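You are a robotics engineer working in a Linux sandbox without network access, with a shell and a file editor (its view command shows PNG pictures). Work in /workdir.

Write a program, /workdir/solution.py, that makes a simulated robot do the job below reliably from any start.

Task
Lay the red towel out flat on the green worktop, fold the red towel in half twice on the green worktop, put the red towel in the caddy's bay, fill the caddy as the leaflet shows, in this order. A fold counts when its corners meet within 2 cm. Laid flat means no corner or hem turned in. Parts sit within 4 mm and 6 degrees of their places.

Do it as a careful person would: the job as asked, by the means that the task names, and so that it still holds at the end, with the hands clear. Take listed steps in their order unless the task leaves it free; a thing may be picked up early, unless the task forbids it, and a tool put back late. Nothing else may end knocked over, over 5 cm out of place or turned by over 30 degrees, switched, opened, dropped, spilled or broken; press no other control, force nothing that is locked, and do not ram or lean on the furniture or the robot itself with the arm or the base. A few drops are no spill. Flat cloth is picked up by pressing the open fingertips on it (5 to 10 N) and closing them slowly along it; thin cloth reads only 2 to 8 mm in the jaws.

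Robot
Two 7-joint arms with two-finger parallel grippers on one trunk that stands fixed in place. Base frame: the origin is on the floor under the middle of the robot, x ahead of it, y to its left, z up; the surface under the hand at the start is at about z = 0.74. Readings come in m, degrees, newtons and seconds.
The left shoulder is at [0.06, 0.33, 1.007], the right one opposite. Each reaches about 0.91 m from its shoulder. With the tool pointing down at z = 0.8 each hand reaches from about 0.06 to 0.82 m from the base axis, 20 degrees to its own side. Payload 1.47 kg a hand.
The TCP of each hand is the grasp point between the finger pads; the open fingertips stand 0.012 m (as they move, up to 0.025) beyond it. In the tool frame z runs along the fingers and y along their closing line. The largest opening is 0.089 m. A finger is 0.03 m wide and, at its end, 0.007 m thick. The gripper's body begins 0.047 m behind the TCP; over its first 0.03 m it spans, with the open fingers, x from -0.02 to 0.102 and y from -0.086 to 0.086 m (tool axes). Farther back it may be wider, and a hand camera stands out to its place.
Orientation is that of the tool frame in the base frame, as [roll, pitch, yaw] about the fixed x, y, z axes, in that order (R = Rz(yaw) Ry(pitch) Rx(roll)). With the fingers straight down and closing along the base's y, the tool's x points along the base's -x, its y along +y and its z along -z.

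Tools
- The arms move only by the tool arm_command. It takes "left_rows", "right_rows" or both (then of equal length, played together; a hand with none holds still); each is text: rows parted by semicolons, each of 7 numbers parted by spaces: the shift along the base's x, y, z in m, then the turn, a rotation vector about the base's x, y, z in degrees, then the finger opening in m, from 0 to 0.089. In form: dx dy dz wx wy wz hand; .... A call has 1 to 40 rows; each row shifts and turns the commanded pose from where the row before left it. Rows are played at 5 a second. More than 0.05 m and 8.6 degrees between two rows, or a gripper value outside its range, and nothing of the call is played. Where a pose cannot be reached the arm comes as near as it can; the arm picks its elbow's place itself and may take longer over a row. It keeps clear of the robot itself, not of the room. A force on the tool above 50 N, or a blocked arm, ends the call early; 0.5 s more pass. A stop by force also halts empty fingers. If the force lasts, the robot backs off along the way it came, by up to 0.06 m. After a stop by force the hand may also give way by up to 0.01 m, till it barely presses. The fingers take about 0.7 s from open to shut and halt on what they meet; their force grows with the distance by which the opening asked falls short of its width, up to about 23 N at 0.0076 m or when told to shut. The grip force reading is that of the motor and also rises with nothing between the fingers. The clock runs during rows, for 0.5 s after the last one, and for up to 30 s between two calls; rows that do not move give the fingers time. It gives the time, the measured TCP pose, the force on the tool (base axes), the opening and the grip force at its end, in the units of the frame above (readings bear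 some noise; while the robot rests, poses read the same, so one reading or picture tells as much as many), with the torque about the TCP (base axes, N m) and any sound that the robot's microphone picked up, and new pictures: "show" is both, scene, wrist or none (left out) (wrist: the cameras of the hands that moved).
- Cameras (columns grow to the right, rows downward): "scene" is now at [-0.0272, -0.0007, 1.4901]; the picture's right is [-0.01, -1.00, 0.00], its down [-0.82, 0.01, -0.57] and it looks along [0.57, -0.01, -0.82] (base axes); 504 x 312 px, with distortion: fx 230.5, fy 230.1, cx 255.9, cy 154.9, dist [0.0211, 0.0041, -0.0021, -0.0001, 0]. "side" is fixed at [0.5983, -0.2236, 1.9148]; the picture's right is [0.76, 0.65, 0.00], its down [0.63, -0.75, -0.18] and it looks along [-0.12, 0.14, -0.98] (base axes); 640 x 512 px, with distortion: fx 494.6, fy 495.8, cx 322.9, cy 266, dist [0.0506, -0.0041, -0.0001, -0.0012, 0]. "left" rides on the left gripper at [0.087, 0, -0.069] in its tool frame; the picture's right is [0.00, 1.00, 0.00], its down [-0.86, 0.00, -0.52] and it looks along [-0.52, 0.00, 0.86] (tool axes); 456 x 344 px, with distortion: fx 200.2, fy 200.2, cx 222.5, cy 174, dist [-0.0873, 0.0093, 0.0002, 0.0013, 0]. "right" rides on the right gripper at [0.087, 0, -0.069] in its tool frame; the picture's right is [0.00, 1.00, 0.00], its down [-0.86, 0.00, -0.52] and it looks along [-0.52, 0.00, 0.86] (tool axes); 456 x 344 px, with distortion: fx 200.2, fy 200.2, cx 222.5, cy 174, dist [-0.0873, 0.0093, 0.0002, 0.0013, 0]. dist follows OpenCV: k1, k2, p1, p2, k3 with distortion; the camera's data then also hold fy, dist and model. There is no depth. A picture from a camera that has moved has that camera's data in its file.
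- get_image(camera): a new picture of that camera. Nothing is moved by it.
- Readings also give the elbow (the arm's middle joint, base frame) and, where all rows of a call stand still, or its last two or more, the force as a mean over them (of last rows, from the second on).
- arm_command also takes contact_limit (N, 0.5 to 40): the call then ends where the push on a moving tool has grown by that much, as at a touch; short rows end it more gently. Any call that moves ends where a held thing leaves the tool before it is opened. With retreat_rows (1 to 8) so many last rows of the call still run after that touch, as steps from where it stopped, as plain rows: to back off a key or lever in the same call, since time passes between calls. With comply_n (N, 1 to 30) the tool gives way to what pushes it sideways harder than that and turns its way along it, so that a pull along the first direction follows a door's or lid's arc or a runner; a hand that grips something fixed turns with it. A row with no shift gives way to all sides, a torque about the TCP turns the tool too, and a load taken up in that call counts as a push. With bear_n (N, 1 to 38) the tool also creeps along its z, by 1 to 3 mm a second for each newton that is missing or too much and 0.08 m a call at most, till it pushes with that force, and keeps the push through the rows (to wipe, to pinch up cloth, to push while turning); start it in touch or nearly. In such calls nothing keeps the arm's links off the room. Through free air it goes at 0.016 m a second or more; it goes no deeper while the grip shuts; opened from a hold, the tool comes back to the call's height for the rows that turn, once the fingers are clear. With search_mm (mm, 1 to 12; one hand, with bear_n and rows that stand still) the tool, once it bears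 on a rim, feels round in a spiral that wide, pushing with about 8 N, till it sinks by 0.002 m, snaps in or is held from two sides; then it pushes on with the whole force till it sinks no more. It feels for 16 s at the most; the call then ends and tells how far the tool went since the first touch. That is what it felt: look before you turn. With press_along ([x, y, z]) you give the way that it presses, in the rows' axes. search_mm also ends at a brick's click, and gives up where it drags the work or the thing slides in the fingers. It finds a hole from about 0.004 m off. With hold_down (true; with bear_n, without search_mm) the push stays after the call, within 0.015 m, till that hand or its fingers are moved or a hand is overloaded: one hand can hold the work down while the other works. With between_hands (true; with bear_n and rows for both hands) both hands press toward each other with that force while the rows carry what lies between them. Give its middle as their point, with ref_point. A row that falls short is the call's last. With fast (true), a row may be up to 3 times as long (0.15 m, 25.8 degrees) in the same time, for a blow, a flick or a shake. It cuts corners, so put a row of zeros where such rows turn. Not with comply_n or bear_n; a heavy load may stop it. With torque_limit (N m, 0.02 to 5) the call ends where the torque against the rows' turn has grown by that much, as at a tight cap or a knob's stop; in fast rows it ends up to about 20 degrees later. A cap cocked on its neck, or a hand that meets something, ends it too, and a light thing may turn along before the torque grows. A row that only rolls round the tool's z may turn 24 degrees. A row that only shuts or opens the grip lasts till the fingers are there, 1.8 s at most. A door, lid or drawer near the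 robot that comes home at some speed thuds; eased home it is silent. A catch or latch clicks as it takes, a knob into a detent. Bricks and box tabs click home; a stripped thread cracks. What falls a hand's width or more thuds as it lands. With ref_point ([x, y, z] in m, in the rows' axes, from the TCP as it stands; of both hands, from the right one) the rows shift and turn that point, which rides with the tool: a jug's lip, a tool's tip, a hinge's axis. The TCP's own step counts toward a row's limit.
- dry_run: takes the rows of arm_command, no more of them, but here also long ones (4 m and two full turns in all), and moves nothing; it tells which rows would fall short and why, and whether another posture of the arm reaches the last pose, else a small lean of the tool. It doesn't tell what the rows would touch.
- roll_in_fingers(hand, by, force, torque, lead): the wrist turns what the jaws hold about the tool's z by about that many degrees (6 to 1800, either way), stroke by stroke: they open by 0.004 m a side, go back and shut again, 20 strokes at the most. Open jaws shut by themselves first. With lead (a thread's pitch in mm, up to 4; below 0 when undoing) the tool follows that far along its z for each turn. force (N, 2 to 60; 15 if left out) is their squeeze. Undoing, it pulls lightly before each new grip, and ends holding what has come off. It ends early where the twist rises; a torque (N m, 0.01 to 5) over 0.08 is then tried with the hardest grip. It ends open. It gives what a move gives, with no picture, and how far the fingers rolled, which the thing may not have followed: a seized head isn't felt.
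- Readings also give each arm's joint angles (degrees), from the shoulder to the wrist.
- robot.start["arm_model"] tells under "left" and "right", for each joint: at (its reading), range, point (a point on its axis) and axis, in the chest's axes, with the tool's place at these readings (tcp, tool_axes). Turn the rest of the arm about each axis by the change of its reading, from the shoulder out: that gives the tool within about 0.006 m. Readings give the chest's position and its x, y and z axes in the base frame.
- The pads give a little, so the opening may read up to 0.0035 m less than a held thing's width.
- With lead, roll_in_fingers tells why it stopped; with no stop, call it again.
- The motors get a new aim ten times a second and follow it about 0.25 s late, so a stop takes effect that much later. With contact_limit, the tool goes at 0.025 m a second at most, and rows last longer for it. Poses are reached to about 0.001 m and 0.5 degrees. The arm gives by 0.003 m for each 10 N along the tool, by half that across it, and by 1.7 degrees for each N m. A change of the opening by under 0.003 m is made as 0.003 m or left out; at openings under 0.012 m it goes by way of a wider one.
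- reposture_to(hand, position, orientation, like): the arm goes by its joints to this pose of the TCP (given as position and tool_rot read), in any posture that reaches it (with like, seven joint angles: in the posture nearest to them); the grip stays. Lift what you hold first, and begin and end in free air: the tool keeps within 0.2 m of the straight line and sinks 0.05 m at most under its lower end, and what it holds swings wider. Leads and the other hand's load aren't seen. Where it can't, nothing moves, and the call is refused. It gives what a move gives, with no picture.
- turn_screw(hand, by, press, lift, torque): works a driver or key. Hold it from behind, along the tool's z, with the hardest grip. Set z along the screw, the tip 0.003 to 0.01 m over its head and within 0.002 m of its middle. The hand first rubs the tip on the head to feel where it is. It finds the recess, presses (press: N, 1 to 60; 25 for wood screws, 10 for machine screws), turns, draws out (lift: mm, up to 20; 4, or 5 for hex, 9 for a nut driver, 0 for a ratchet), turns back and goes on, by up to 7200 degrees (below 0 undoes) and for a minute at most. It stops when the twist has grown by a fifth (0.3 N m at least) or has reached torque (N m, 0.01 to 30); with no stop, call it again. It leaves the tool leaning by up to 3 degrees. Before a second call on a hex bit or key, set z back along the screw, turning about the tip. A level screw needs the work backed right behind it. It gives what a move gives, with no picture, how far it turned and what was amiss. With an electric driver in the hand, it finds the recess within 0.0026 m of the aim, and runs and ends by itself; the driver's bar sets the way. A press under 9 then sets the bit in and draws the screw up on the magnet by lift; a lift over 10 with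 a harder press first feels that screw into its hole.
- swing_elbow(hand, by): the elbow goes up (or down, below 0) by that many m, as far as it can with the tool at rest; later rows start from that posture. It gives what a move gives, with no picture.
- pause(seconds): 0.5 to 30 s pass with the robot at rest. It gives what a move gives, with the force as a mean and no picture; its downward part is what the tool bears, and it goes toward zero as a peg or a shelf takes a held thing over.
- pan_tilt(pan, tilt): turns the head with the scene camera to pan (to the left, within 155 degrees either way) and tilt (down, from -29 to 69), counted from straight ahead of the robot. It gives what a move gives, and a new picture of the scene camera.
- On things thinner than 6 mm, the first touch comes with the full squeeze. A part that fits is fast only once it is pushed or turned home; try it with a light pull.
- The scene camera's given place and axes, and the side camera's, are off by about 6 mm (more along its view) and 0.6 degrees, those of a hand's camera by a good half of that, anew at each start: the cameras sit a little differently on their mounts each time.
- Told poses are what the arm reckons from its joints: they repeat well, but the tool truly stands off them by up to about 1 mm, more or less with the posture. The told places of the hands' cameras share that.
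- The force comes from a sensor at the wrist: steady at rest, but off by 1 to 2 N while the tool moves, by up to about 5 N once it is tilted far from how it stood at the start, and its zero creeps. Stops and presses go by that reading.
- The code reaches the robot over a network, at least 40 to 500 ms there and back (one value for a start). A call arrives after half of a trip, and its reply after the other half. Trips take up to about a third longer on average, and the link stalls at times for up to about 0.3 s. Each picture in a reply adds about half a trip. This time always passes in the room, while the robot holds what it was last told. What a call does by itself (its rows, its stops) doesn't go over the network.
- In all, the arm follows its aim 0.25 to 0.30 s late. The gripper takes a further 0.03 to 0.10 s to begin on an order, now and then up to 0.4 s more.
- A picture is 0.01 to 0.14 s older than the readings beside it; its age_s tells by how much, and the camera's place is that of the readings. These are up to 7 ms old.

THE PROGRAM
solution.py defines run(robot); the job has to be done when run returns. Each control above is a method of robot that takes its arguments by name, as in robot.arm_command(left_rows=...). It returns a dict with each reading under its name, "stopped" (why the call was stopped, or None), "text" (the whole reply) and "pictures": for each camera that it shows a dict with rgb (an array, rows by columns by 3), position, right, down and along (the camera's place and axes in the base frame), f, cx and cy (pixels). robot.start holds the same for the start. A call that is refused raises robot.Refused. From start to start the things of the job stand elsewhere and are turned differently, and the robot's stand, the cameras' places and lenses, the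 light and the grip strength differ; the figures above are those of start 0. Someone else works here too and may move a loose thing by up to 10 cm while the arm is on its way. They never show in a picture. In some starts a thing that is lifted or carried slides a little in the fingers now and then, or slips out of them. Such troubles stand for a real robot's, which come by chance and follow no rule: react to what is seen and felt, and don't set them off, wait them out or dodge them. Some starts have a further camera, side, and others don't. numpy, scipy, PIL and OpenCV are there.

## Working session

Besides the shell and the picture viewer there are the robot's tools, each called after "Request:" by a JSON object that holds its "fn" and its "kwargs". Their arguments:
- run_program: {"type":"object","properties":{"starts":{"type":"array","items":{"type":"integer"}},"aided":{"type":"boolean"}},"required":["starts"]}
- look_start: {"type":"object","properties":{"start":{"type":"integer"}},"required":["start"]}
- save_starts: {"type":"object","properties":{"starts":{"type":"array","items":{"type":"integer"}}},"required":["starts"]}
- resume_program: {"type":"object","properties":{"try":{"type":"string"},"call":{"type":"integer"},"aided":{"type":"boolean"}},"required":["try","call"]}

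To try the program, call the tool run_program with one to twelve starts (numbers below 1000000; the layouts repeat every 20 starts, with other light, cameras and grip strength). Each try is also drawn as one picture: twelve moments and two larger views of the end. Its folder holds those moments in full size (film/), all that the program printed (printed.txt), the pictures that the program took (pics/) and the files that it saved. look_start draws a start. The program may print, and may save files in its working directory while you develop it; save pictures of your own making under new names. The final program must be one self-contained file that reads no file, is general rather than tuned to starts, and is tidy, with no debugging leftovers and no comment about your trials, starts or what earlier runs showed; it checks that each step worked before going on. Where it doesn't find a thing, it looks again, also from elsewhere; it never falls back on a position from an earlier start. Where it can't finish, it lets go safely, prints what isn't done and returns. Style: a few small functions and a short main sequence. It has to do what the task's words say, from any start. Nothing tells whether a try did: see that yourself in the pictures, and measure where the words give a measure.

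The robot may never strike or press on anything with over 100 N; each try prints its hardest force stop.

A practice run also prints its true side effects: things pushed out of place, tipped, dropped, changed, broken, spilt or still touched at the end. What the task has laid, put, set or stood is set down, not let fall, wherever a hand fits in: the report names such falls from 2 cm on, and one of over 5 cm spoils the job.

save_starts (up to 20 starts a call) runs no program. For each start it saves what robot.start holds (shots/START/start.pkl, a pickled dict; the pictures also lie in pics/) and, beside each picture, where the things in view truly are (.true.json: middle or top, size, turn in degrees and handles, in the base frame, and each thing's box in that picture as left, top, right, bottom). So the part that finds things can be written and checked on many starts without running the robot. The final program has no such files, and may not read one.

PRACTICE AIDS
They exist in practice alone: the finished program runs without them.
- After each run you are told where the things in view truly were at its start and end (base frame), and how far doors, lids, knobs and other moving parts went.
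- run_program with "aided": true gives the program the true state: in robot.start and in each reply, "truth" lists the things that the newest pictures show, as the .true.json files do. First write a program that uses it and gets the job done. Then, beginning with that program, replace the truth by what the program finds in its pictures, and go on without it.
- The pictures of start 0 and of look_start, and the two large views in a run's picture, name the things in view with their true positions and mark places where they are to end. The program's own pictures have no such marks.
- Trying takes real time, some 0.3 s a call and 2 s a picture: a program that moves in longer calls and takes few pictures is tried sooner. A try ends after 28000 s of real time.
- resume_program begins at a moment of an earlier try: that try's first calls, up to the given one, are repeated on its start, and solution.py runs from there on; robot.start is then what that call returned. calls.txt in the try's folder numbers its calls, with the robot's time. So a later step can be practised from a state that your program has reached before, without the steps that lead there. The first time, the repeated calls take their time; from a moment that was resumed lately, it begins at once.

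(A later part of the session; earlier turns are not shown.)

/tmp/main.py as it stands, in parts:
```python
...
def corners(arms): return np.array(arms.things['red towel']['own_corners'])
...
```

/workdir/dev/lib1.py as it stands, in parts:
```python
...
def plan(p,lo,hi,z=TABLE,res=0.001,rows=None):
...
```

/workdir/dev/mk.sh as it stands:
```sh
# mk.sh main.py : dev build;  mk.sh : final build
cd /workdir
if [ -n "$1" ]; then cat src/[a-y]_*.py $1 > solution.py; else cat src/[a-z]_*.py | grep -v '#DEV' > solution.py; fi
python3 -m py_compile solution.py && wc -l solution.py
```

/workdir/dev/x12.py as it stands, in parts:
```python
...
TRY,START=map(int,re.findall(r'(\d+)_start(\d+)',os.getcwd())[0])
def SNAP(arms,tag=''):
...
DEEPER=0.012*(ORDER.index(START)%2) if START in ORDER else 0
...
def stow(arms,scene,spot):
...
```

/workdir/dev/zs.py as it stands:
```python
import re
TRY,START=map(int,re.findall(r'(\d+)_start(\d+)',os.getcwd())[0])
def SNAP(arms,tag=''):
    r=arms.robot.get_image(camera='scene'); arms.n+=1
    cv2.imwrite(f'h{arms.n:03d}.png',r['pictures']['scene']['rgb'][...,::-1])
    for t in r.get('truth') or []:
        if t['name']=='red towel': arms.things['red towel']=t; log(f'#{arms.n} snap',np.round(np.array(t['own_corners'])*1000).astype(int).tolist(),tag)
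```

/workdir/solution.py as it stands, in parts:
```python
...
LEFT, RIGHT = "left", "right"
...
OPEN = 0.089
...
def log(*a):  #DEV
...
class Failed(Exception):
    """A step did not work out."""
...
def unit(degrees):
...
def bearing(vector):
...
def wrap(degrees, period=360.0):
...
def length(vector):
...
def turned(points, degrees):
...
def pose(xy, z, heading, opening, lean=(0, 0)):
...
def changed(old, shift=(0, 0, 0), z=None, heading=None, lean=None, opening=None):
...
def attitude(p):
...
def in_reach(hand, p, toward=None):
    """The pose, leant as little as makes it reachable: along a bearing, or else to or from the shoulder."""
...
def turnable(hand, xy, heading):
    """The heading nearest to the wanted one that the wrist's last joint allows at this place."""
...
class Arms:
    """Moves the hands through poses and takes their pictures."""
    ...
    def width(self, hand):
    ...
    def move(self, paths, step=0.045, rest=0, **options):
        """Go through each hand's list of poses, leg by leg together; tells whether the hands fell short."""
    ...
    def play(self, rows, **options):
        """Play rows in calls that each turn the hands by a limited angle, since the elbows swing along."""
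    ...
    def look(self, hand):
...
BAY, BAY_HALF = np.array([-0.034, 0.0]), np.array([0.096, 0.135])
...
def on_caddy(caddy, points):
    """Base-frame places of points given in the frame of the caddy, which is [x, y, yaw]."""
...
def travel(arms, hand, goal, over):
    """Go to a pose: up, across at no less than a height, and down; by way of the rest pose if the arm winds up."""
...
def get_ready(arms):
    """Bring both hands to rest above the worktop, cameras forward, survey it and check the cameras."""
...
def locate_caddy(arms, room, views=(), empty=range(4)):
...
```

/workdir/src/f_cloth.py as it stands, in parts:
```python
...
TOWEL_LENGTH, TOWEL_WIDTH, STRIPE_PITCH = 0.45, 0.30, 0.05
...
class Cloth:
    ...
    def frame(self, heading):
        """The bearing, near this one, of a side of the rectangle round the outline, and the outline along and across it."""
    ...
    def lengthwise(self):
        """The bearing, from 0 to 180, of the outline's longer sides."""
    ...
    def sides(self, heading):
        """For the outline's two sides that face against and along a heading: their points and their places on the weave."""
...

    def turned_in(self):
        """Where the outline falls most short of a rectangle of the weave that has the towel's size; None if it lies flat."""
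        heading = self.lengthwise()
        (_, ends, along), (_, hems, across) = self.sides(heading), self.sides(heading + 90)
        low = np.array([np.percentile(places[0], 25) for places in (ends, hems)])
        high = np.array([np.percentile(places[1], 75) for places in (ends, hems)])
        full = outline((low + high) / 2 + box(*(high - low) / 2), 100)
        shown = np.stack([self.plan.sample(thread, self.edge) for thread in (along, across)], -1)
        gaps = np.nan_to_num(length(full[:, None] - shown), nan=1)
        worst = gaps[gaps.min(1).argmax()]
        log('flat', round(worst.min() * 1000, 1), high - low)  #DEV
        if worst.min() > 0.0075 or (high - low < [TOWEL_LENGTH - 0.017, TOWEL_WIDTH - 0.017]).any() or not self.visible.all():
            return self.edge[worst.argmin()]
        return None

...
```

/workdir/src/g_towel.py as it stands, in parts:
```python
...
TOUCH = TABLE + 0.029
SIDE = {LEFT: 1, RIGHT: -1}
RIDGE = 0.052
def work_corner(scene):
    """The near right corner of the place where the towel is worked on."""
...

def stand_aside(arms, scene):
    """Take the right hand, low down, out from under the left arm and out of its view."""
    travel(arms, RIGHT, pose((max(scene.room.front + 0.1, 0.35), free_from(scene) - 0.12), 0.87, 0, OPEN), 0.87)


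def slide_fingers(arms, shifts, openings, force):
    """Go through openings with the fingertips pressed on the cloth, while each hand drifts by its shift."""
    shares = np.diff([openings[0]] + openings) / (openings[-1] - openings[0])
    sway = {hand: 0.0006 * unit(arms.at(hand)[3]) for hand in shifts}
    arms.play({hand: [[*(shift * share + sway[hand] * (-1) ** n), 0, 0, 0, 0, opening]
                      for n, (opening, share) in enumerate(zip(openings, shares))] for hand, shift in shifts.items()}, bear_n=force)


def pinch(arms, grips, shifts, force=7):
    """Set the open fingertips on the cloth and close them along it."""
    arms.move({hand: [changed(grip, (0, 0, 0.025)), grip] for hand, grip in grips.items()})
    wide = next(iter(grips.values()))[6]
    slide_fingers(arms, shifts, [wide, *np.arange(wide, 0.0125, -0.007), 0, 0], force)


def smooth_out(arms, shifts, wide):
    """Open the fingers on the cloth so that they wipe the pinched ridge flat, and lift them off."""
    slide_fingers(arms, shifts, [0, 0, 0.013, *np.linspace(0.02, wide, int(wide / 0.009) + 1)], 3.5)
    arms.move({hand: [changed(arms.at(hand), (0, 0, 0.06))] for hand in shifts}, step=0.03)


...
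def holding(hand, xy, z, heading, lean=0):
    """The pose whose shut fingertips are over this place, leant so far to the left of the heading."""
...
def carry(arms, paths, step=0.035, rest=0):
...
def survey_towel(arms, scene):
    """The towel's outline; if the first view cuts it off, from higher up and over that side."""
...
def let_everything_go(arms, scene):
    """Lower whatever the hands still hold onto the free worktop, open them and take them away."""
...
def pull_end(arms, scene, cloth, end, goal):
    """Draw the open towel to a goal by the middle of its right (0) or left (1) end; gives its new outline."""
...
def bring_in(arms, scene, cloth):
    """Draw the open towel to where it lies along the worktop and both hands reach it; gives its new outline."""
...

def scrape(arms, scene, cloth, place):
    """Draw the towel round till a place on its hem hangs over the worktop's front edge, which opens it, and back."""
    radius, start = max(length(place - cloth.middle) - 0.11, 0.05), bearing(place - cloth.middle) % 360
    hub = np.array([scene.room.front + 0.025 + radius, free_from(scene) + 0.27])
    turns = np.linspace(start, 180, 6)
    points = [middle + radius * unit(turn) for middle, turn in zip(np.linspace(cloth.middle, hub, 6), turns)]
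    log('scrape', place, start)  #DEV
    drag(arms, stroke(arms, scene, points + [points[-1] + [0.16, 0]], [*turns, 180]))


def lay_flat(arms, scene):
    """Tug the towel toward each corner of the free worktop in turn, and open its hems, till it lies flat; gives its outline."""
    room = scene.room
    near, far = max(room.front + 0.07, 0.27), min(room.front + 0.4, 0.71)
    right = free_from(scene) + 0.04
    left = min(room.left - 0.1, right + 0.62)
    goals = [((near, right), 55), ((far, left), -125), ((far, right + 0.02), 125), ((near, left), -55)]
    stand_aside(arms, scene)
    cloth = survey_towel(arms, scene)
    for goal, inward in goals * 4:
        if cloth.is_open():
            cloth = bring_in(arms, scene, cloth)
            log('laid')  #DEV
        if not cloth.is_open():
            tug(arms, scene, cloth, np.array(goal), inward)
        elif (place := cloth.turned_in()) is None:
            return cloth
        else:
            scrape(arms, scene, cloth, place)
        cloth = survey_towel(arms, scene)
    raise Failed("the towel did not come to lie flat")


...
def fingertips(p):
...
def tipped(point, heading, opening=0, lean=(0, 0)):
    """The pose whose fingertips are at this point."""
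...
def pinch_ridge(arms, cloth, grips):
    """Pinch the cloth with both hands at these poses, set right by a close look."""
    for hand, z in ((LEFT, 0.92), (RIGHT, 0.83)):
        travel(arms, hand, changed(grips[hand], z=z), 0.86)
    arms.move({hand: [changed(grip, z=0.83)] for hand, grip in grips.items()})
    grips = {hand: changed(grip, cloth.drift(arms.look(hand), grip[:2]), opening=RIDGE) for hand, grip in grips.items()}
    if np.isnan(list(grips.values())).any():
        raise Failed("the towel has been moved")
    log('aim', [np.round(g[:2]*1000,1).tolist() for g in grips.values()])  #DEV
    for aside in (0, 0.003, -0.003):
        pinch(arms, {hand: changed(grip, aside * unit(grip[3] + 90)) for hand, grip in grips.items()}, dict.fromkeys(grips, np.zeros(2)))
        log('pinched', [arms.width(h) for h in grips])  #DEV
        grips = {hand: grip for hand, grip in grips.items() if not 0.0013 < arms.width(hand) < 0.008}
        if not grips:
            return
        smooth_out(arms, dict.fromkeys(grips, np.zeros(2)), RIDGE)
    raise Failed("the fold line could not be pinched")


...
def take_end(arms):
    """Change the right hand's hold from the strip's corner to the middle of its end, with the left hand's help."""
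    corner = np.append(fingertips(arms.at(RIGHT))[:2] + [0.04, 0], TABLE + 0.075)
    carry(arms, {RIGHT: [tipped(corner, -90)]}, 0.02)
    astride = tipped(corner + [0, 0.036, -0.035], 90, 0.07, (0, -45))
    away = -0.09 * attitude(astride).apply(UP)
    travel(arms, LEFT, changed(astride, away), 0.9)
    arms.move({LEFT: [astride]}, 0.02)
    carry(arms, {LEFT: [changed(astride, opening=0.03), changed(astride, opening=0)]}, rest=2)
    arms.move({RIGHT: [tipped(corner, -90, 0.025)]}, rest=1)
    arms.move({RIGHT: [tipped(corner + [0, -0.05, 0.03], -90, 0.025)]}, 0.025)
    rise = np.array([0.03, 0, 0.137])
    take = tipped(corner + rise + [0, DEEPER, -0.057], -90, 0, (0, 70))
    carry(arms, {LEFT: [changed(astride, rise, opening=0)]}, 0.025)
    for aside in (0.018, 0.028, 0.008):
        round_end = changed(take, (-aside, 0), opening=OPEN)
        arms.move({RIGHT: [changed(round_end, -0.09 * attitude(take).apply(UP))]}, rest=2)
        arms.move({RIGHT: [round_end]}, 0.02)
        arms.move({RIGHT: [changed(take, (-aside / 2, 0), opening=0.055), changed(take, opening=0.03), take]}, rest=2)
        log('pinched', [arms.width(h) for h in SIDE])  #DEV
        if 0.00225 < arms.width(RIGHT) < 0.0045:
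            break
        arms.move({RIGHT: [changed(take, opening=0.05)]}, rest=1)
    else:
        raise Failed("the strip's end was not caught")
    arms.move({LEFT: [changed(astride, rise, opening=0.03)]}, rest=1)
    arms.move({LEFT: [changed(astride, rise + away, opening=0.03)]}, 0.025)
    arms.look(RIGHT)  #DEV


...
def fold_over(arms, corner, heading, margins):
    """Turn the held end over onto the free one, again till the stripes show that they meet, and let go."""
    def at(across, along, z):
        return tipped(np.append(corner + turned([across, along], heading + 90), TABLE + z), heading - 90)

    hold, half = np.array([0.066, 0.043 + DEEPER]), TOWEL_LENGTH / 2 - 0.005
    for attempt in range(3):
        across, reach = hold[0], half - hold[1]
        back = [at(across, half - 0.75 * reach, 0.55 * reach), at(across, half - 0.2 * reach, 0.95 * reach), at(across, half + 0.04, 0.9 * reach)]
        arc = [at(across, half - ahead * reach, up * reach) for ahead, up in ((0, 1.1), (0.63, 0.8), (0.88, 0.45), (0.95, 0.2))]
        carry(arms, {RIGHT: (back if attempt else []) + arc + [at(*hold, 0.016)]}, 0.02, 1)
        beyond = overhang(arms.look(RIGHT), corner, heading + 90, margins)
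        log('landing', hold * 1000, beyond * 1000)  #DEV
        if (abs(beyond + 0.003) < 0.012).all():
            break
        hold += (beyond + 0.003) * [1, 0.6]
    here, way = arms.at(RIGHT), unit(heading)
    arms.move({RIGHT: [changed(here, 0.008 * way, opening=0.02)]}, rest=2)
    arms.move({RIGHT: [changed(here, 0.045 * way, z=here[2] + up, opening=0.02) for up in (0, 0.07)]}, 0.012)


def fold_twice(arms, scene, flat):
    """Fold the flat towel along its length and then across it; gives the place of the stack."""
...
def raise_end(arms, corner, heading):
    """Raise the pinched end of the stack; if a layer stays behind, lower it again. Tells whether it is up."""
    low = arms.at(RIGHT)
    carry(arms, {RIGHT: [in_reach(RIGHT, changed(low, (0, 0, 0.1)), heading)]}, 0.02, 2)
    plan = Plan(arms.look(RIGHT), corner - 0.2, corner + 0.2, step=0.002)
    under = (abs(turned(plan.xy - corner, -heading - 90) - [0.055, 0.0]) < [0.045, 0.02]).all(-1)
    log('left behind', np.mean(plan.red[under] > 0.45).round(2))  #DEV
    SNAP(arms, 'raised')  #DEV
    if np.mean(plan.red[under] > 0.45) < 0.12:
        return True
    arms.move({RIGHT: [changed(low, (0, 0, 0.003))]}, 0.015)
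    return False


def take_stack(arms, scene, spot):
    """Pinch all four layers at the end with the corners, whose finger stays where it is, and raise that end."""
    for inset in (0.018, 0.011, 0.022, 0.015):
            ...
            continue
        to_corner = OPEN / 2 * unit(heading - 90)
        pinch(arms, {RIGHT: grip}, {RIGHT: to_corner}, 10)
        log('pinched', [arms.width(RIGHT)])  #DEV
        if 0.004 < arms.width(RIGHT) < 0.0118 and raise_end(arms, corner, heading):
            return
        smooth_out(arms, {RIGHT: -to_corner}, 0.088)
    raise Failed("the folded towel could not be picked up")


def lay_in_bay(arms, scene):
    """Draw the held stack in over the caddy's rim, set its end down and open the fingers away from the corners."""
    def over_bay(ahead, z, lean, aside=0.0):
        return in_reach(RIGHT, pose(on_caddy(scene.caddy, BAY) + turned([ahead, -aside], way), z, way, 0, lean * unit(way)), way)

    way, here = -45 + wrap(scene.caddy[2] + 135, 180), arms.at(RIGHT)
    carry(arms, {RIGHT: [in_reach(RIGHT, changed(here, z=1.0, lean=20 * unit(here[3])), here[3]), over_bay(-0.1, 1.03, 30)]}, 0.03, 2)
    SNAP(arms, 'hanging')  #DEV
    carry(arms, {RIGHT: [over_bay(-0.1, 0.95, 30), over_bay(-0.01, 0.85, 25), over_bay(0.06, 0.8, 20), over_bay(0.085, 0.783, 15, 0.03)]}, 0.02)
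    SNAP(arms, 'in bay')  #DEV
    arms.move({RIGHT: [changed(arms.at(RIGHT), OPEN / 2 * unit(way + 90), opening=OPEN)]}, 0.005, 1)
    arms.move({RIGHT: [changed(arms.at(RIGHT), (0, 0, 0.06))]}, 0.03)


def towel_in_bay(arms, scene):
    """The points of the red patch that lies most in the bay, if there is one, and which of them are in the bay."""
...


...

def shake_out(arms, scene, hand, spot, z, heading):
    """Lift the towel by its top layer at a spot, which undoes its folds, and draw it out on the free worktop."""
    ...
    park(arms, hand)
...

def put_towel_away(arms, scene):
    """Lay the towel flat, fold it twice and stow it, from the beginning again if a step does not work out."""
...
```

```bash
cd /workdir; cat src/b_view.py src/c_room.py; cat dev/t28.py
```

```text
# ---------------------------------------------------------------- pictures

MOUNT = np.array([0.0868, 0.0, -0.07])
CAMERA_AXES = np.array([[0, 1, 0], [-0.856, 0, -0.517], [-0.517, 0, 0.856]])


class View:
    """A hand camera's picture, with colours told against the worktop's green."""

    def __init__(self, picture, shift, opening):
        self.picture = picture
        self.tool_axes = CAMERA_AXES.T @ np.array([picture["right"], picture["down"], picture["along"]])
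        self.eye = picture["position"] + shift @ self.tool_axes
        rgb = cv2.GaussianBlur(picture["rgb"].astype(np.float32), (0, 0), 0.7) + 3
        tones = np.log(np.dstack([rgb[..., 0] / rgb[..., 1], rgb[..., 2] / rgb[..., 1], rgb.mean(-1)]))
        green = (abs(tones[..., 0] + tones[..., 1] + 0.38) < 0.13) & (abs(tones[..., 1] + 0.26) < 0.18) & (tones[..., 2] > 3.5)
        worktop = np.median(tones[green], axis=0) if green.sum() > 500 else np.array([-0.1, -0.26, 4.8], np.float32)
        self.tones = tones - worktop
        self.clear = np.ones(green.shape, np.uint8)
        self.clear[199:] = 0
        if opening > 0.085:
            self.clear[:300, 165:280] = 1

    def pixels(self, points):
        p = self.picture
        rays = np.asarray(points, float) - self.eye
        depth = np.maximum(rays @ p["along"], 1e-6)
        x, y = rays @ p["right"] / depth, rays @ p["down"] / depth
        k1, k2, p1, p2, k3 = p["dist"]
        r2 = np.minimum(x * x + y * y, 4)
        radial = 1 + r2 * (k1 + r2 * (k2 + r2 * k3))
        columns = p["f"] * (x * radial + 2 * p1 * x * y + p2 * (r2 + 2 * x * x)) + p["cx"]
        rows = p["fy"] * (y * radial + p1 * (r2 + 2 * y * y) + 2 * p2 * x * y) + p["cy"]
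        return np.array([rows, columns])



class Plan:
    """A view redrawn as a map of a level plane; what the camera does not see is NaN."""

    def __init__(self, view, low, high, z=TABLE, step=0.001):
        self.low, self.z, self.step, self.eye = np.array(low), z, step, view.eye
        self.xy = grid(low, high, step)
        rows, columns = view.pixels(np.dstack([self.xy, np.full(self.xy.shape[:2], z)])).astype(np.float32)
        tones = cv2.remap(view.tones, columns, rows, cv2.INTER_LINEAR)
        self.seen = cv2.remap(view.clear, columns, rows, cv2.INTER_NEAREST) > 0
        tones[~self.seen] = np.nan
        self.red, self.blue, self.light = np.moveaxis(tones, -1, 0)

    def cells(self, xy):
        return (np.asarray(xy) - self.low) / self.step

    def sample(self, layer, xy):
        return ndimage.map_coordinates(layer, np.moveaxis(self.cells(xy), -1, 0), order=1, cval=np.nan, output=float)

    def shadow(self, points):
        """Where points in space are seen on the plane."""
        return self.eye[:2] + (points[:, :2] - self.eye[:2]) * (self.eye[2] - self.z) / (self.eye[2] - points[:, 2:])


def grid(low, high, step):
    return np.stack(np.meshgrid(np.arange(low[0], high[0], step), np.arange(low[1], high[1], step), indexing="ij"), -1)


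def circle(radius, count=24):
    return radius * unit(np.linspace(0, 360, count, endpoint=False)).T


def box(half_x, half_y):
    return np.array([[1, 1], [-1, 1], [-1, -1], [1, -1], [1, 1]]) * [half_x, half_y]


def ramp(values, zero, one):
    return np.clip((values - zero) / (one - zero), 0, 1)


def blobs(mask, least):
    """The connected parts of a mask that have at least so many cells, the largest first."""
    labels, _ = ndimage.label(mask)
    sizes = np.bincount(labels.ravel())[1:]
    return [labels == index + 1 for index in np.argsort(-sizes) if sizes[index] >= least]


def outline(corners, count):
    return np.concatenate([np.linspace(a, b, count + 2)[1:-1] for a, b in zip(corners, corners[1:])])


def climb(score, start, steps):
    """The parameters near the start that give the highest score."""
    simplex = np.vstack([np.zeros(len(start)), np.eye(len(start))])
    found = optimize.minimize(lambda v: -score(start + v * steps), simplex[0], method="Nelder-Mead",
                              options={"initial_simplex": simplex, "xatol": 0.02, "fatol": 1e-3})
    return start + found.x * steps


def finger_edges(opening, margin):
    """Points round the silhouette of both open fingertips, in the tool frame."""
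    front, back, tip = 0.016 + margin, 0.0132 + margin, 0.0097 + margin
    inner, outer = opening / 2 - margin, opening / 2 + 0.0075 + margin
    edge = outline(np.array([[front, outer, -0.004], [front, outer, tip], [front, inner, tip],
                             [-back, inner, tip], [-back, inner, -0.008]]), 8)
    return np.vstack([edge, edge * [1, -1, 1]])


def camera_shift(view, opening):
    """How far the camera sits from its told place, from where it sees the fingertips, and how clearly it does."""
    def contrast(shift, margin):
        inside, outside = (view.pixels(view.eye + (finger_edges(opening, m) - MOUNT - shift) @ view.tool_axes)
                           for m in (-margin, margin))
        return np.mean(ndimage.map_coordinates(shade, outside, order=1) - ndimage.map_coordinates(shade, inside, order=1))

    shade = np.exp(view.tones[..., 2])
    shift = np.zeros(3)
    for margin in (0.005, 0.002, 0.0007):
        shift = climb(lambda s: contrast(s, margin), shift, margin)
    return shift, contrast(shift, 0.002)


# ---------------------------------------------------------------- worktop and caddy

Room = namedtuple("Room", "front right left leaflet_foot leaflet_left")
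RIM, HOLE_FLOOR = TABLE + 0.034, TABLE + 0.006
CADDY_HALF = np.array([0.137, 0.142])
RACK_EDGE = 0.062
BAY, BAY_HALF = np.array([-0.034, 0.0]), np.array([0.096, 0.135])
HOLES = np.array([[0.0992, 0.1037], [0.0992, 0.0327], [0.0992, -0.0374], [0.0992, -0.1037]])
HOLE_RADII = (0.0242, 0.0242, 0.0195, 0.0195)


def find_room(views):
    """The worktop's front and ends and the leaflet's foot, from the green in views of both halves."""
    plans = [Plan(view, (0.1, -0.95), (1.0, 0.95), step=0.004) for view in views]
    green = np.any([ndimage.gaussian_filter(np.nan_to_num(abs(p.red) + abs(p.blue), nan=1), 1) < 0.14 for p in plans], axis=0)
    green = np.any(blobs(ndimage.binary_opening(green, iterations=2), 400) or [green], axis=0)
    x, y = plans[0].xy[:, 0, 0], plans[0].xy[0, :, 1]
    across = green.sum(0) > 25
    if across.sum() < 150:
        raise Failed("the worktop was not found")
    right, left = y[across][[0, -1]]
    front, backs = np.percentile(x[green.argmax(0)][across], 10), x[-1 - green[::-1].argmax(0)]
    before_leaflet = across & (abs(y - right - 0.38) < 0.19) & (abs(backs - front - 0.35) < 0.06)
    if not before_leaflet.any():
        raise Failed("the leaflet was not found")
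    foot = np.percentile(backs[before_leaflet], 75)
    beside_leaflet = green[abs(x - foot - 0.04) < 0.012].any(0) & (y > right + 0.35)
    return Room(front, right, left, foot, y[beside_leaflet.argmax()])


def on_caddy(caddy, points):
    """Base-frame places of points given in the frame of the caddy, which is [x, y, yaw]."""
    return caddy[:2] + turned(points, caddy[2])


def caddy_template(yaw, step):
    """Weights that are positive on the caddy's rack and rim, negative in its holes and round it."""
    cells = turned(grid((-0.22, -0.22), (0.22 + step / 2,) * 2, step), -yaw)
    outside = (abs(cells) - CADDY_HALF).max(-1)
    holes = np.any([length(cells - hole) < radius for hole, radius in zip(HOLES, HOLE_RADII)], axis=0)
    wood = (outside < 0) & ((outside > -0.007) | (cells[..., 0] > RACK_EDGE))
    weights = np.where(holes, -2.0, wood * 1.0) - 0.7 * ((outside > 0.003) & (outside < 0.02))
    return np.float32(weights / weights.clip(0).sum())


def step_up(plan, layer, low, high, usual):
    """How much a layer rises from some points to others; one strong rise counts as 1."""
    return np.nansum(np.tanh((plan.sample(layer, high) - plan.sample(layer, low)) / usual))


def hole_contrast(plan, xy, index, margin):
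    return step_up(plan, plan.light, xy + circle(HOLE_RADII[index] - margin), xy + circle(HOLE_RADII[index] + margin), 0.6)


def caddy_contrast(plan, caddy, margin, empty):
    """How well the caddy's outer edge and its empty holes lie on edges in the plan."""
    outside, inside = (on_caddy(caddy, outline(box(*CADDY_HALF + m), 16)) for m in (margin, -margin))
    holes = on_caddy(caddy, HOLES)
    return 0.5 * step_up(plan, plan.red, outside, inside, 0.3) + sum(hole_contrast(plan, holes[i], i, margin) for i in empty)


def find_caddy(view, room, empty=range(4)):
    """The caddy's place, or None."""
    coarse = Plan(view, (room.front - 0.15, room.right), (room.front + 0.5, room.right + 1.0), RIM, 0.004)
    wood = (abs(coarse.red - 0.39) < 0.14) & (abs(coarse.blue + 0.12) < 0.15) & (coarse.light > -0.5)
    wood = np.float32(wood & (coarse.xy[..., 0] > room.front - 0.03))
    matches = np.array([cv2.matchTemplate(wood, caddy_template(yaw, 0.004), cv2.TM_CCORR) for yaw in range(0, 360, 4)])
    turn, *cell = np.unravel_index(matches.argmax(), matches.shape)
    log('caddy match', matches.max())  #DEV
    if matches.max() < 0.3:
        return None
    caddy = np.array([*(coarse.low + 0.22 + np.array(cell) * 0.004), 4.0 * turn])
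    fine = Plan(view, caddy[:2] - 0.22, caddy[:2] + 0.22, RIM)
    for margin in (0.004, 0.0015):
        caddy = climb(lambda c: caddy_contrast(fine, c, margin, empty), caddy, np.array([1, 1, 300]) * margin)
    return caddy
# t28.py run [starts] : fold and stow statistics
import sys,re,glob,numpy as np,itertools
run=int(sys.argv[1])
for d in sorted(glob.glob(f'runs/{run:03d}_start*'),key=lambda d:int(d.split('start')[1])):
    if len(sys.argv)>2 and d.split('start')[1] not in sys.argv[2].split(','): continue
    out=[d.split('start')[1]]; C=None; tugs=0; n=0
    f=lambda v:','.join(str(int(round(x))) for x in v)
    mx=lambda: f'MAX {max(np.linalg.norm(a-b) for a,b in itertools.combinations(C,2)):.0f}'
    for l in open(d+'/log.txt'):
        m=re.match(r'#(\d+) (look \w+|snap) (\[\[.*?\]\])(.*)',l)
        tag=None
        if m:
            C=np.array(eval(m[3])); n=m[1]
            if m[2]=='snap': tag=m[4].strip()
        if l.startswith('draw'): tugs+=1
        if l.startswith('variant'): out.append(l[8:].strip())
        if l.startswith('flat'): out.append('f'+l.split()[1])
        if l.startswith('scrape'): out.append(f'scrape#{n}')
        if l.startswith('RECOVER'): out.append('REC')
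        if l.startswith('FAILED'): out.append(f'#{n} '+l.strip())
        if l.startswith('pinched'): out.append('p'+f(np.array(eval(l[8:]))*1e4))
        if l.startswith('aim'):
            u=(C[2]+C[3]-C[0]-C[1])[:2]; u=u/np.linalg.norm(u)
            out.append(f'tugs{tugs} shear'+f([(C[1]-C[0])[:2]@u,(C[2]-C[3])[:2]@u]))
        nums=[float(x) for x in re.findall(r'-?\d+\.?\d*',l)]
        if l.startswith('widths'): out.append('W'+f(nums))
        if l.startswith('corner'): out.append(f'\n   #{n} corner {f(nums[:3])} {f((C[1]-C[0])[:2])}|{f((C[2]-C[3])[:2])}')
        if l.startswith('landing'): out.append(f'#{n} [{f(nums[:2])}]>{f(nums[2:])}')
        if l.startswith('left behind'): out.append('LB'+l.split()[2])
        if l.startswith('shake'): out.append(f'\n   #{n} '+l.strip())
        if l.startswith('bay'): out.append(l.strip())
        if l.startswith('fill'): out.append(l.split()[1][0].upper())
        if l.startswith('stand_up'): out.append(f'#{n} UP')
        if 'left the tool' in l: out.append('SLIP'+l.split()[0])
        if tag=='doubled': out.append(f'F1 {f((C[1]-C[0])[:2])}|{f((C[2]-C[3])[:2])}')
        elif l.startswith('stack'): out.append(f'\n   #{n} stack {f(nums)} {f((C[1]-C[0])[:2])}|{f((C[2]-C[3])[:2])} halves {f(((C[2]+C[3]-C[0]-C[1])/2)[:2])} {mx()}')
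        elif l.startswith('stowed'): out.append(f'#{n} stowed {mx()}')
        elif tag: out.append(f'{tag} {mx()}')
    print(*out,'| END',mx(),open(d+'/printed.txt').read().strip().split('\n')[-1][:100])
```

```bash
cd /workdir; python3 dev/t28.py 50 42,44,48,51,55,57,60,73 | cut -c1-330; cat dev/t30.py; python3 dev/t30.py 50 42,44,48,57,55,73 | cut -c1-200 | head -60
```

```text
42 0.0 f4.4 tugs3 shear3,1 p23,23 F1 -2,-2|-5,-3 p23,29 
   #77 corner 500,166,88 -3,-3|2,-7 #80 [66,43]>-2,-4 
   #86 stack 157,228 -3,-3|10,-8 halves -4,4 MAX 14 p81 LB0.07 raised MAX 18 hanging MAX 19 in bay MAX 18 bay 5610 0 #102 stowed MAX 33 K M S P SLIP#177 P SLIP#195 P | END MAX 33 The job is done.
44 0.012 f6.4 tugs2 shear14,14 p24,24 F1 0,-11|-8,-12 p24,24 
   #63 corner 402,203,91 0,-10|0,-5 #66 [66,55]>2,-5 
   #72 stack 156,232 -1,-10|13,-7 halves -2,4 MAX 15 p128 
   #81 stack 153,230 0,-12|15,-6 halves -2,3 MAX 16 p128 
   #89 stack 155,229 1,-12|23,-7 halves -4,4 MAX 24 p108 LB0.0 raised MAX 26 hanging MAX 26 in bay MAX 25 bay 5551 0 #105 stowed MAX 32 K M S P | END MAX 32 The job is done.
48 0.012 f2.9 tugs2 shear-12,-7 p40,23 F1 4,-5|5,-4 p23,23 
   #72 corner 492,95,87 -1,0|5,-5 #75 [66,55]>1,-10 
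   #81 stack 156,226 -10,16|5,-5 halves -4,2 MAX 19 p85 LB0.04 raised MAX 11 hanging MAX 15 in bay MAX 10 bay 5811 0 #97 stowed MAX 10 K M S P | END MAX 10 The job is done.
51 0.0 f30.8 scrape#48 f6.9 tugs5 shear-11,-7 p24,28 F1 6,-2|3,-2 p24,28 
   #118 corner 410,225,87 0,7|2,-2 #121 [66,43]>-6,-4 
   #127 stack 156,223 -2,10|3,-2 halves -2,11 MAX 20 p72 LB0.0 raised MAX 20 hanging MAX 23 in bay MAX 19 bay 5006 0 #144 stowed MAX 23 K M S | END MAX 23 Stopped, since the salt pot was not found. Not done: put the salt pot in its hole; put the pepper po
55 0.012 f4.7 tugs3 shear4,4 p29,29 F1 -3,-3|-6,-5 p24,24 
   #75 corner 543,107,89 -3,-2|4,-6 #78 [66,55]>1,-7 
   #84 stack 161,226 -4,-3|7,-6 halves 6,-4 MAX 13 p72 LB0.01 raised MAX 11 hanging MAX 9 in bay MAX 13 bay 5846 0 #99 stowed MAX 11 K SLIP#113 K M S P | END MAX 10 The job is done.
57 0.0 f4.2 tugs4 shear0,3 p24,24 F1 -7,0|-4,-3 p24,24 
   #89 corner 498,156,88 -5,0|1,-2 #92 [66,43]>0,-8 
   #98 stack 161,225 -6,0|12,-7 halves 6,-6 MAX 19 p72 LB0.08 raised MAX 13 hanging MAX 17 in bay MAX 14 bay 5629 0 #114 stowed MAX 20 K M S REC P | END MAX 20 The job is done.
60 0.012 f35.8 scrape#41 f4.3 tugs5 shear2,-1 p23,23 F1 3,1|4,0 p23,29 
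   #104 corner 445,184,89 -5,6|3,0 #107 [66,55]>4,-9 
   #113 stack 165,228 -11,9|3,0 halves -13,6 MAX 22 p72 LB0.08 raised MAX 13 hanging MAX 11 in bay MAX 11 bay 5841 0 #130 stowed MAX 26 K M SLIP#163 M S P | END MAX 26 The job is done.
73 0.012 f31.1 scrape#42 f4.2 tugs3 shear-10,-7 p25,25 F1 3,-4|2,-5 p25,25 
   #101 corner 548,172,87 -3,2|2,-5 #104 [66,55]>-2,-9 
   #110 stack 157,226 -10,14|2,-5 halves -4,2 MAX 17 p72 LB0.17 raised MAX 12 
   #122 stack 166,206 -3,10|9,-3 halves -10,-2 MAX 17 #122 FAILED the towel's corners do not meet failed MAX 17 bay 0 0 
   #133 shake left 0.0032 #244 FAILED the towel did not come to lie flat failed MAX 441 bay 0 0 
   #255 shake left 0.0032 #365 FAILED the towel did not come to lie flat failed MAX 404 bay 0 0 
   #376 shake left 0.0044 f4.3 tugs49 shear5,3 p25,29 F1 3,4|4,4 p25,29 
   #550 corner 547,166,88 -8,4|3,3 #553 [66,55]>0,-5 
   #559 stack 162,228 -11,6|4,3 halves -8,6 MAX 18 p72 LB0.06 raised MAX 10 hanging MAX 12 in bay MAX 14 bay 5207 0 #574 stowed MAX 14 K M S P | END MAX 14 The job is done.
# corners at each stage from F1 on, relative to the bottom layer's corner; order: Dleft Uleft Uright Dright
import sys,re,glob,numpy as np
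run=int(sys.argv[1]); f=lambda v:','.join(str(int(round(x))) for x in v)
for d in sorted(glob.glob(f'runs/{run:03d}_start*'),key=lambda d:int(d.split('start')[1])):
    if len(sys.argv)>2 and d.split('start')[1] not in sys.argv[2].split(','): continue
    out=[d.split('start')[1]]; C=None; order=None; prev=None
    for l in open(d+'/log.txt'):
        m=re.match(r'#(\d+) (look \w+|snap) (\[\[.*?\]\])(.*)',l)
        if m: C=np.array(eval(m[3]))
        if l.startswith('aim'):
            left=np.argsort(-C[:,1]); L=sorted(left[:2],key=lambda i:C[i,0]); R=sorted(left[2:],key=lambda i:C[i,0])
            order=[L[1],L[0],R[0],R[1]]   # far half goes down first
        if order is None: continue
        c=C[order]
        if m and 'doubled' in m[4]: out.append(f'F1 L {f(c[1]-c[0])} R {f(c[2]-c[3])}')
        if l.startswith('corner'): out.append(f'| took {f(prev[order][2]-prev[order][3])} strip {f(c[2]-c[3])}')
        if l.startswith('landing'): out.append(f'land {f(c[2]-c[3])}')
        tag='stack' if l.startswith('stack') else 'stowed' if l.startswith('stowed') else m[4].strip() if m and m[4].strip() in('raised','in bay') else None
        if tag: out.append(f'\n    {tag:7s}'+'  '.join(f(x-c[0]*[1,1,0]-[0,0,740]) for x in c))
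        if l.startswith('FAILED'): break
        if m and 'right' in m[2] and not any('strip' in o for o in out): prev=C
    print(*out)
42 F1 L -2,-2,-1 R -5,-3,-1 | took -8,-9,4 strip 2,-7,3 land 11,-8,0 
    stack  0,0,2  -3,-3,1  -1,-2,9  -11,6,8 
    raised 0,0,70  -1,2,70  1,1,87  -2,6,87 
    in bay 0,0,9  -2,-2,7  -3,9,17  3,13,16 
    stowed 0,0,7  -5,-2,7  7,29,11  6,17,10
44 F1 L 0,-11,-1 R -8,-12,-2 | took -9,-6,3 strip 0,-5,12 land 20,-11,9 
    stack  0,0,2  -1,-10,1  4,-5,1  -9,2,5 
    stack  0,0,3  0,-12,1  5,-6,2  -10,0,4 
    stack  0,0,2  1,-12,1  8,-6,4  -15,1,2 
    raised 0,0,76  -2,-16,69  0,-5,77  -9,1,88 
    in bay 0,0,7  -19,17,7  -4,-3,11  -2,14,14 
    stowed 0,0,7  -23,21,7  -5,-5,8  -1,14,9
48 F1 L -5,4,-1 R -4,5,-3 | took -12,8,-4 strip 1,0,-7 land 12,-12,-4 
    stack  0,0,2  -5,5,1  7,-8,2  -3,8,3 
    raised 0,0,72  -1,5,70  8,0,75  4,7,76 
    in bay 0,0,10  1,-2,9  1,6,13  0,-4,12 
    stowed 0,0,9  -1,-2,7  -4,5,12  -2,-5,10
55 F1 L -3,-3,-6 R -6,-5,-7 | took -12,0,-2 strip 4,-6,6 land 2,-3,0 
    stack  0,0,3  -4,-3,1  8,-8,4  1,-2,4 
    raised 0,0,85  -4,-5,81  5,-3,87  2,-1,86 
    in bay 0,0,14  -5,3,8  -4,-3,19  0,0,16 
    stowed 0,0,8  -6,1,7  -5,-7,14  -1,-3,8
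57 F1 L -7,0,-6 R -4,-3,-1 | took -12,-5,-5 strip 1,-2,1 land 15,-9,3 
    stack  0,0,4  -6,0,1  9,-10,8  -3,-3,7 
    raised 0,0,83  -9,-2,79  2,-6,85  0,0,84 
    in bay 0,0,13  -1,4,8  -10,-2,17  -3,-1,15 
    stowed 0,0,9  -3,2,7  4,13,15  -2,-6,12
73 F1 L -2,5,-1 R -3,4,-2 | took -12,5,-5 strip 3,-2,-10 land 11,-10,-1 
    stack  0,0,2  -2,5,1  8,-6,5  -2,8,4 
    raised 0,0,82  -4,5,79  2,-4,85  1,8,84 
    stack  0,0,1  -9,3,1  7,-1,3  4,9,2
```

```bash
cd /workdir; cp src/g_towel.py dev/g_towel_050.py; python3 - <<'P'
import re
p='src/g_towel.py'; t=open(p).read()
def rep(a,b,n=1):
    global t
    assert t.count(a)>=1,a
    t=t.replace(a,b)
rep("take = tipped(corner + rise + [0, DEEPER, -0.057], -90, 0, (0, 70))","take = tipped(corner + rise + [0, 0.012, -0.057], -90, 0, (0, 70))")
rep("np.array([0.066, 0.043 + DEEPER])","np.array([0.069, 0.055])")
rep("""        if (abs(beyond + 0.003) < 0.012).all():
            break
        hold += (beyond + 0.003) * [1, 0.6]""","""        if (abs(beyond + [0.003, 0.007]) < 0.012).all():
            break
        hold += (beyond + [0.003, 0.007]) * [1, 0.6]""")
rep("""    arms.play({hand: [[*(shift * share + sway[hand] * (-1) ** n), 0, 0, 0, 0, opening]
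                      for n, (opening, share) in enumerate(zip(openings, shares))] for hand, shift in shifts.items()}, bear_n=force)""",
"""    arms.play({hand: [[*(shift * share + sway[hand] * (-1) ** n), 0, 0, 0, opening]
                      for n, (opening, share) in enumerate(zip(openings, shares))] for hand, shift in shifts.items()}, bear_n=force)""")
rep("""def slide_fingers(arms, shifts, openings, force):
    \"\"\"Go through openings with the fingertips pressed on the cloth, while each hand drifts by its shift.\"\"\"
    shares = np.diff([openings[0]] + openings) / (openings[-1] - openings[0])
    sway = {hand: 0.0006 * unit(arms.at(hand)[3]) for hand in shifts}
    arms.play({hand: [[*(shift * share + sway[hand] * (-1) ** n), 0, 0, 0, opening]
                      for n, (opening, share) in enumerate(zip(openings, shares))] for hand, shift in shifts.items()}, bear_n=force)
""","""def slide_fingers(arms, hands, openings, force, one_sided):
    \"\"\"Go through openings with the fingertips pressed on the cloth; one-sided, the right finger stays where it is.\"\"\"
    rows = {}
    for hand in hands:
        sway, drift = attitude(arms.at(hand)).apply([[0.0006, 0, 0], [0, -0.5 * one_sided, 0]])
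        rows[hand] = [[*(drift * change + sway * (-1) ** n), 0, 0, 0, opening]
                      for n, (opening, change) in enumerate(zip(openings, np.diff([openings[0]] + openings)))]
    arms.play(rows, bear_n=force)
""")
rep("def pinch(arms, grips, shifts, force=7):","def pinch(arms, grips, force=7, one_sided=False):")
rep("slide_fingers(arms, shifts, [wide, *np.arange(wide, 0.0125, -0.007), 0, 0], force)","slide_fingers(arms, grips, [wide, *np.arange(wide, 0.0125, -0.007), 0, 0], force, one_sided)")
rep("def smooth_out(arms, shifts, wide):","def smooth_out(arms, hands, wide, force=3.5, one_sided=False):")
rep("""    slide_fingers(arms, shifts, [0, 0, 0.013, *np.linspace(0.02, wide, int(wide / 0.009) + 1)], 3.5)
    arms.move({hand: [changed(arms.at(hand), (0, 0, 0.06))] for hand in shifts}, step=0.03)""",
"""    slide_fingers(arms, hands, [0, 0, 0, 0.013, *np.linspace(0.02, wide, int(wide / 0.009) + 1)], force, one_sided)
    SNAP(arms, 'opened')  #DEV
    arms.move({hand: [changed(arms.at(hand), (0, 0, 0.06))] for hand in hands}, step=0.03)""")
rep("for hand, grip in grips.items()}, dict.fromkeys(grips, np.zeros(2)))","for hand, grip in grips.items()})")
rep("smooth_out(arms, dict.fromkeys(grips, np.zeros(2)), RIDGE)","smooth_out(arms, grips, RIDGE)")
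rep("""        log('pinched', [arms.width(h) for h in grips])  #DEV
""","""        log('pinched', [arms.width(h) for h in grips]); [arms.look(h) for h in grips]  #DEV
""")
rep("""        to_corner = OPEN / 2 * unit(heading - 90)
        pinch(arms, {RIGHT: grip}, {RIGHT: to_corner}, 10)""","""        pinch(arms, {RIGHT: grip}, 10, one_sided=True)""")
rep("0.004 < arms.width(RIGHT) < 0.0118 and","0.004 < arms.width(RIGHT) < 0.015 and")
rep("smooth_out(arms, {RIGHT: -to_corner}, 0.088)","smooth_out(arms, [RIGHT], 0.088, one_sided=True)")
rep("""    if np.mean(plan.red[under] > 0.45) < 0.12:
        return True
    arms.move({RIGHT: [changed(low, (0, 0, 0.003))]}, 0.015)""","""    if np.mean(plan.red[under] > 0.45) < 0.4:
        return True
    arms.move({RIGHT: [changed(low, (*0.04 * unit(heading), 0.003))]}, 0.015)""")
a=t.index("def lay_in_bay"); b=t.index("def towel_in_bay")
t=t[:a]+'''def lay_in_bay(arms, scene):
    """Draw the held stack in over the caddy's rim, set its end down and open the fingers away from the corners."""
    def over_bay(ahead, aside, z, lean):
        return in_reach(RIGHT, pose(on_caddy(scene.caddy, BAY) + turned([ahead, -aside], way), z, way, 0, lean * unit(way)), way)

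    way, here = -45 + wrap(scene.caddy[2] + 135, 180), arms.at(RIGHT)
    carry(arms, {RIGHT: [in_reach(RIGHT, changed(here, z=1.0, lean=20 * unit(here[3])), here[3]), over_bay(-0.1, 0.012, 1.03, 30)]}, 0.03, 2)
    SNAP(arms, 'hanging')  #DEV
    path = (-0.1, 0.012, 0.95, 30), (-0.01, 0.012, 0.85, 25), (0.05, 0.02, 0.815, 20), (0.072, 0.055, 0.792, 17), (0.085, 0.042, 0.781, 15)
    carry(arms, {RIGHT: [over_bay(*leg) for leg in path]}, 0.02)
    RELEASE(arms)


'''+t[b:]
# flat threshold
rep("""    stand_aside(arms, scene)
    cloth = survey_towel(arms, scene)
    for goal, inward in goals * 4:""","""    stand_aside(arms, scene)
    cloth, allowed = survey_towel(arms, scene), 0.0075
    for goal, inward in goals * 4:""")
rep("cloth.turned_in()) is None","cloth.turned_in(allowed)) is None")
rep("""            scrape(arms, scene, cloth, place)
""","""            scrape(arms, scene, cloth, place)
            allowed = min(allowed + 0.0015, 0.0105)
""")
a=t.index("def shake_out"); b=t.index("def put_towel_away")
t=t[:a]+'''def turn_over(arms, spots, heading, opening, way, radius):
    """Pinch the upper cloth at these spots and turn it over, like a page, toward a bearing."""
    grips = {hand: changed(holding(hand, xy, TOUCH + 0.004, turnable(hand, xy, heading)), opening=opening) for hand, xy in spots.items()}
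    for hand, grip in grips.items():
        travel(arms, hand, changed(grip, z=0.84), 0.88)
    pinch(arms, grips)
    log('pinched', [arms.width(h) for h in grips])  #DEV
    arc = [(radius * (1 - np.cos(angle)) * unit(way), TOUCH + 0.008 + 0.85 * radius * np.sin(angle)) for angle in np.radians([30, 60, 90, 120, 150, 180])]
    arms.move({hand: [holding(hand, spots[hand] + shift, z, grip[3]) for shift, z in arc] for hand, grip in grips.items()}, 0.025)
    arms.move({hand: [changed(arms.at(hand), opening=opening + 0.01)] for hand in grips}, rest=2)
    arms.move({hand: [changed(arms.at(hand), (0, 0, 0.07))] for hand in grips}, 0.03)
    SNAP(arms, 'turned')  #DEV


def take_from_bay(arms, scene, spot):
    """Lift the towel out of the bay by a spot and lay it on the free worktop."""
    grip = in_reach(RIGHT, pose(spot, TOUCH + 0.02, 0, 0.07), 0)
    travel(arms, RIGHT, changed(grip, (0, 0, 0.05)), 0.95)
    pinch(arms, {RIGHT: grip})
    way = ((0.15, 0.1), 1.1), ((0.15, 0.12), 0.95), ((0.15, 0.25), TOUCH + 0.02)
    arms.move({RIGHT: [holding(RIGHT, spot, 1.1, 0)] + [holding(RIGHT, work_corner(scene) + xy, z, 0) for xy, z in way]}, 0.03)
    arms.move({RIGHT: [changed(arms.at(RIGHT), opening=0.07)]}, rest=2)


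def unfold(arms, scene):
    """Take the towel out of the bay, and turn its folds open one by one."""
    points, inside = towel_in_bay(arms, scene)
    if inside.any():
        take_from_bay(arms, scene, points[inside][length(points[inside] - points[inside].mean(0)).argmin()])
    for _ in range(4):
        stand_aside(arms, scene)
        cloth = survey_towel(arms, scene)
        size = np.ptp(cloth.frame(cloth.lengthwise())[1], axis=0)
        log('unfold', round(cloth.area / TOWEL_LENGTH / TOWEL_WIDTH, 2), size)  #DEV
        if cloth.area > 0.7 * TOWEL_LENGTH * TOWEL_WIDTH:
            return
        if size[0] < 0.8 * TOWEL_LENGTH:
            cloth = pull_end(arms, scene, cloth, 1, work_corner(scene) + [0.15, 0.43])
            turn_over(arms, {LEFT: cloth.sides(90)[0][1].mean(0) - [0, 0.035]}, -90, 0.055, -90, 0.2)
        else:
            cloth = bring_in(arms, scene, cloth)
            hem = cloth.sides(0)[0][1]
            spots = {hand: hem[abs(hem[:, 1] - cloth.middle[1] - 0.15 * side).argmin()] - [0.04, 0] for hand, side in SIDE.items()}
            turn_over(arms, spots, 0, 0.036, 180, min(0.125, (spots[LEFT][0] - work_corner(scene)[0] + 0.01) / 2))


'''+t[b:]
open(p,'w').write(t)
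p='src/f_cloth.py'; t=open(p).read()
rep("def turned_in(self):","def turned_in(self, allowed):")
rep("if worst.min() > 0.0075 or","if worst.min() > allowed or")
open(p,'w').write(t)
P
cat > dev/m6.py <<'P'
ORDER=[61,62,63,64,65,66,68,70,71,72,74,75]
K=[ORDER.index(START) if START in ORDER else 0]
def RELEASE(arms):
    v='BDE'[K[0]%3]; K[0]+=1; log('variant',v)
    here=arms.at(RIGHT)
    SNAP(arms,'in bay')
    if v=='B':
        arms.move({RIGHT:[tipped(fingertips(here),here[3],0,here[4:6]+10*unit(here[3]+90))]})
    smooth_out(arms,[RIGHT],{'B':0.06,'D':0.06,'E':0.088}[v],5,True)
    SNAP(arms,'released'); K.append((here,v))
def lay_on_table(arms,scene):
    c=work_corner(scene)+[0.12,0.17]; way=90
    def o(ahead,aside,z,lean): return in_reach(RIGHT,pose(c+turned([ahead,-aside],way),z-0.006,way,0,lean*unit(way)),way)
    here=arms.at(RIGHT)
    carry(arms,{RIGHT:[in_reach(RIGHT,changed(here,z=1.03,lean=30*unit(here[3])),here[3]),o(-0.1,0.012,1.03,30)]},0.03,2)
    path = (-0.1, 0.012, 0.95, 30), (-0.01, 0.012, 0.85, 25), (0.05, 0.02, 0.815, 20), (0.072, 0.055, 0.792, 17), (0.085, 0.042, 0.781, 15)
    carry(arms,{RIGHT:[o(*l) for l in path]},0.02)
    RELEASE(arms)
    return c
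def run(robot):
    arms=Arms(robot); scene=get_ready(arms)
    try:
        flat=lay_flat(arms,scene); stow(arms,scene,fold_twice(arms,scene,flat))
        here=K[-1][0]
        tip=fingertips(here)
        grip=tipped(np.append(tip[:2]+0.04*unit(here[3]+90),tip[2]-0.003),here[3],OPEN,here[4:6])
        travel(arms,RIGHT,changed(grip,z=0.86),0.95)
        pinch(arms,{RIGHT:grip},10,True); log('pinched',[arms.width(RIGHT)]); SNAP(arms,'repinched')
        lay_on_table(arms,scene)
    except Failed as f:
        log('FAILED',f); SNAP(arms,'failed'); let_everything_go(arms,scene)
    try:
        scene=scene._replace(caddy=locate_caddy(arms,scene.room))
        unfold(arms,scene)
        n=[0]; _tug=tug
        def t2(*a):
            n[0]+=1
            if n[0]>4: raise Failed('tugs')
            _tug(*a)
        globals()['tug']=t2
        lay_flat(arms,scene); print('flat again')
    except Failed as f:
        log('FAILED',f); print(f)
P
cat dev/zs.py dev/m6.py > dev/x12.py; sh dev/mk.sh dev/x12.py; python3 - <<'P'
import sys; sys.path.insert(0,'/workdir')
import os; os.makedirs('/tmp/001_start61',exist_ok=True); os.chdir('/tmp/001_start61')
exec(open('/workdir/solution.py').read())
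for h in (0,90):
    p=pose((0.5,0),0.8,h,0,10*unit(h+90)); print(attitude(p).apply([[1,0,0],[0,-0.5,0]]))
P
```

```text
1474 solution.py
[[ 1.    -0.     0.   ]
 [-0.     0.492  0.087]]
[[ 0.     1.     0.   ]
 [-0.492  0.     0.087]]
```

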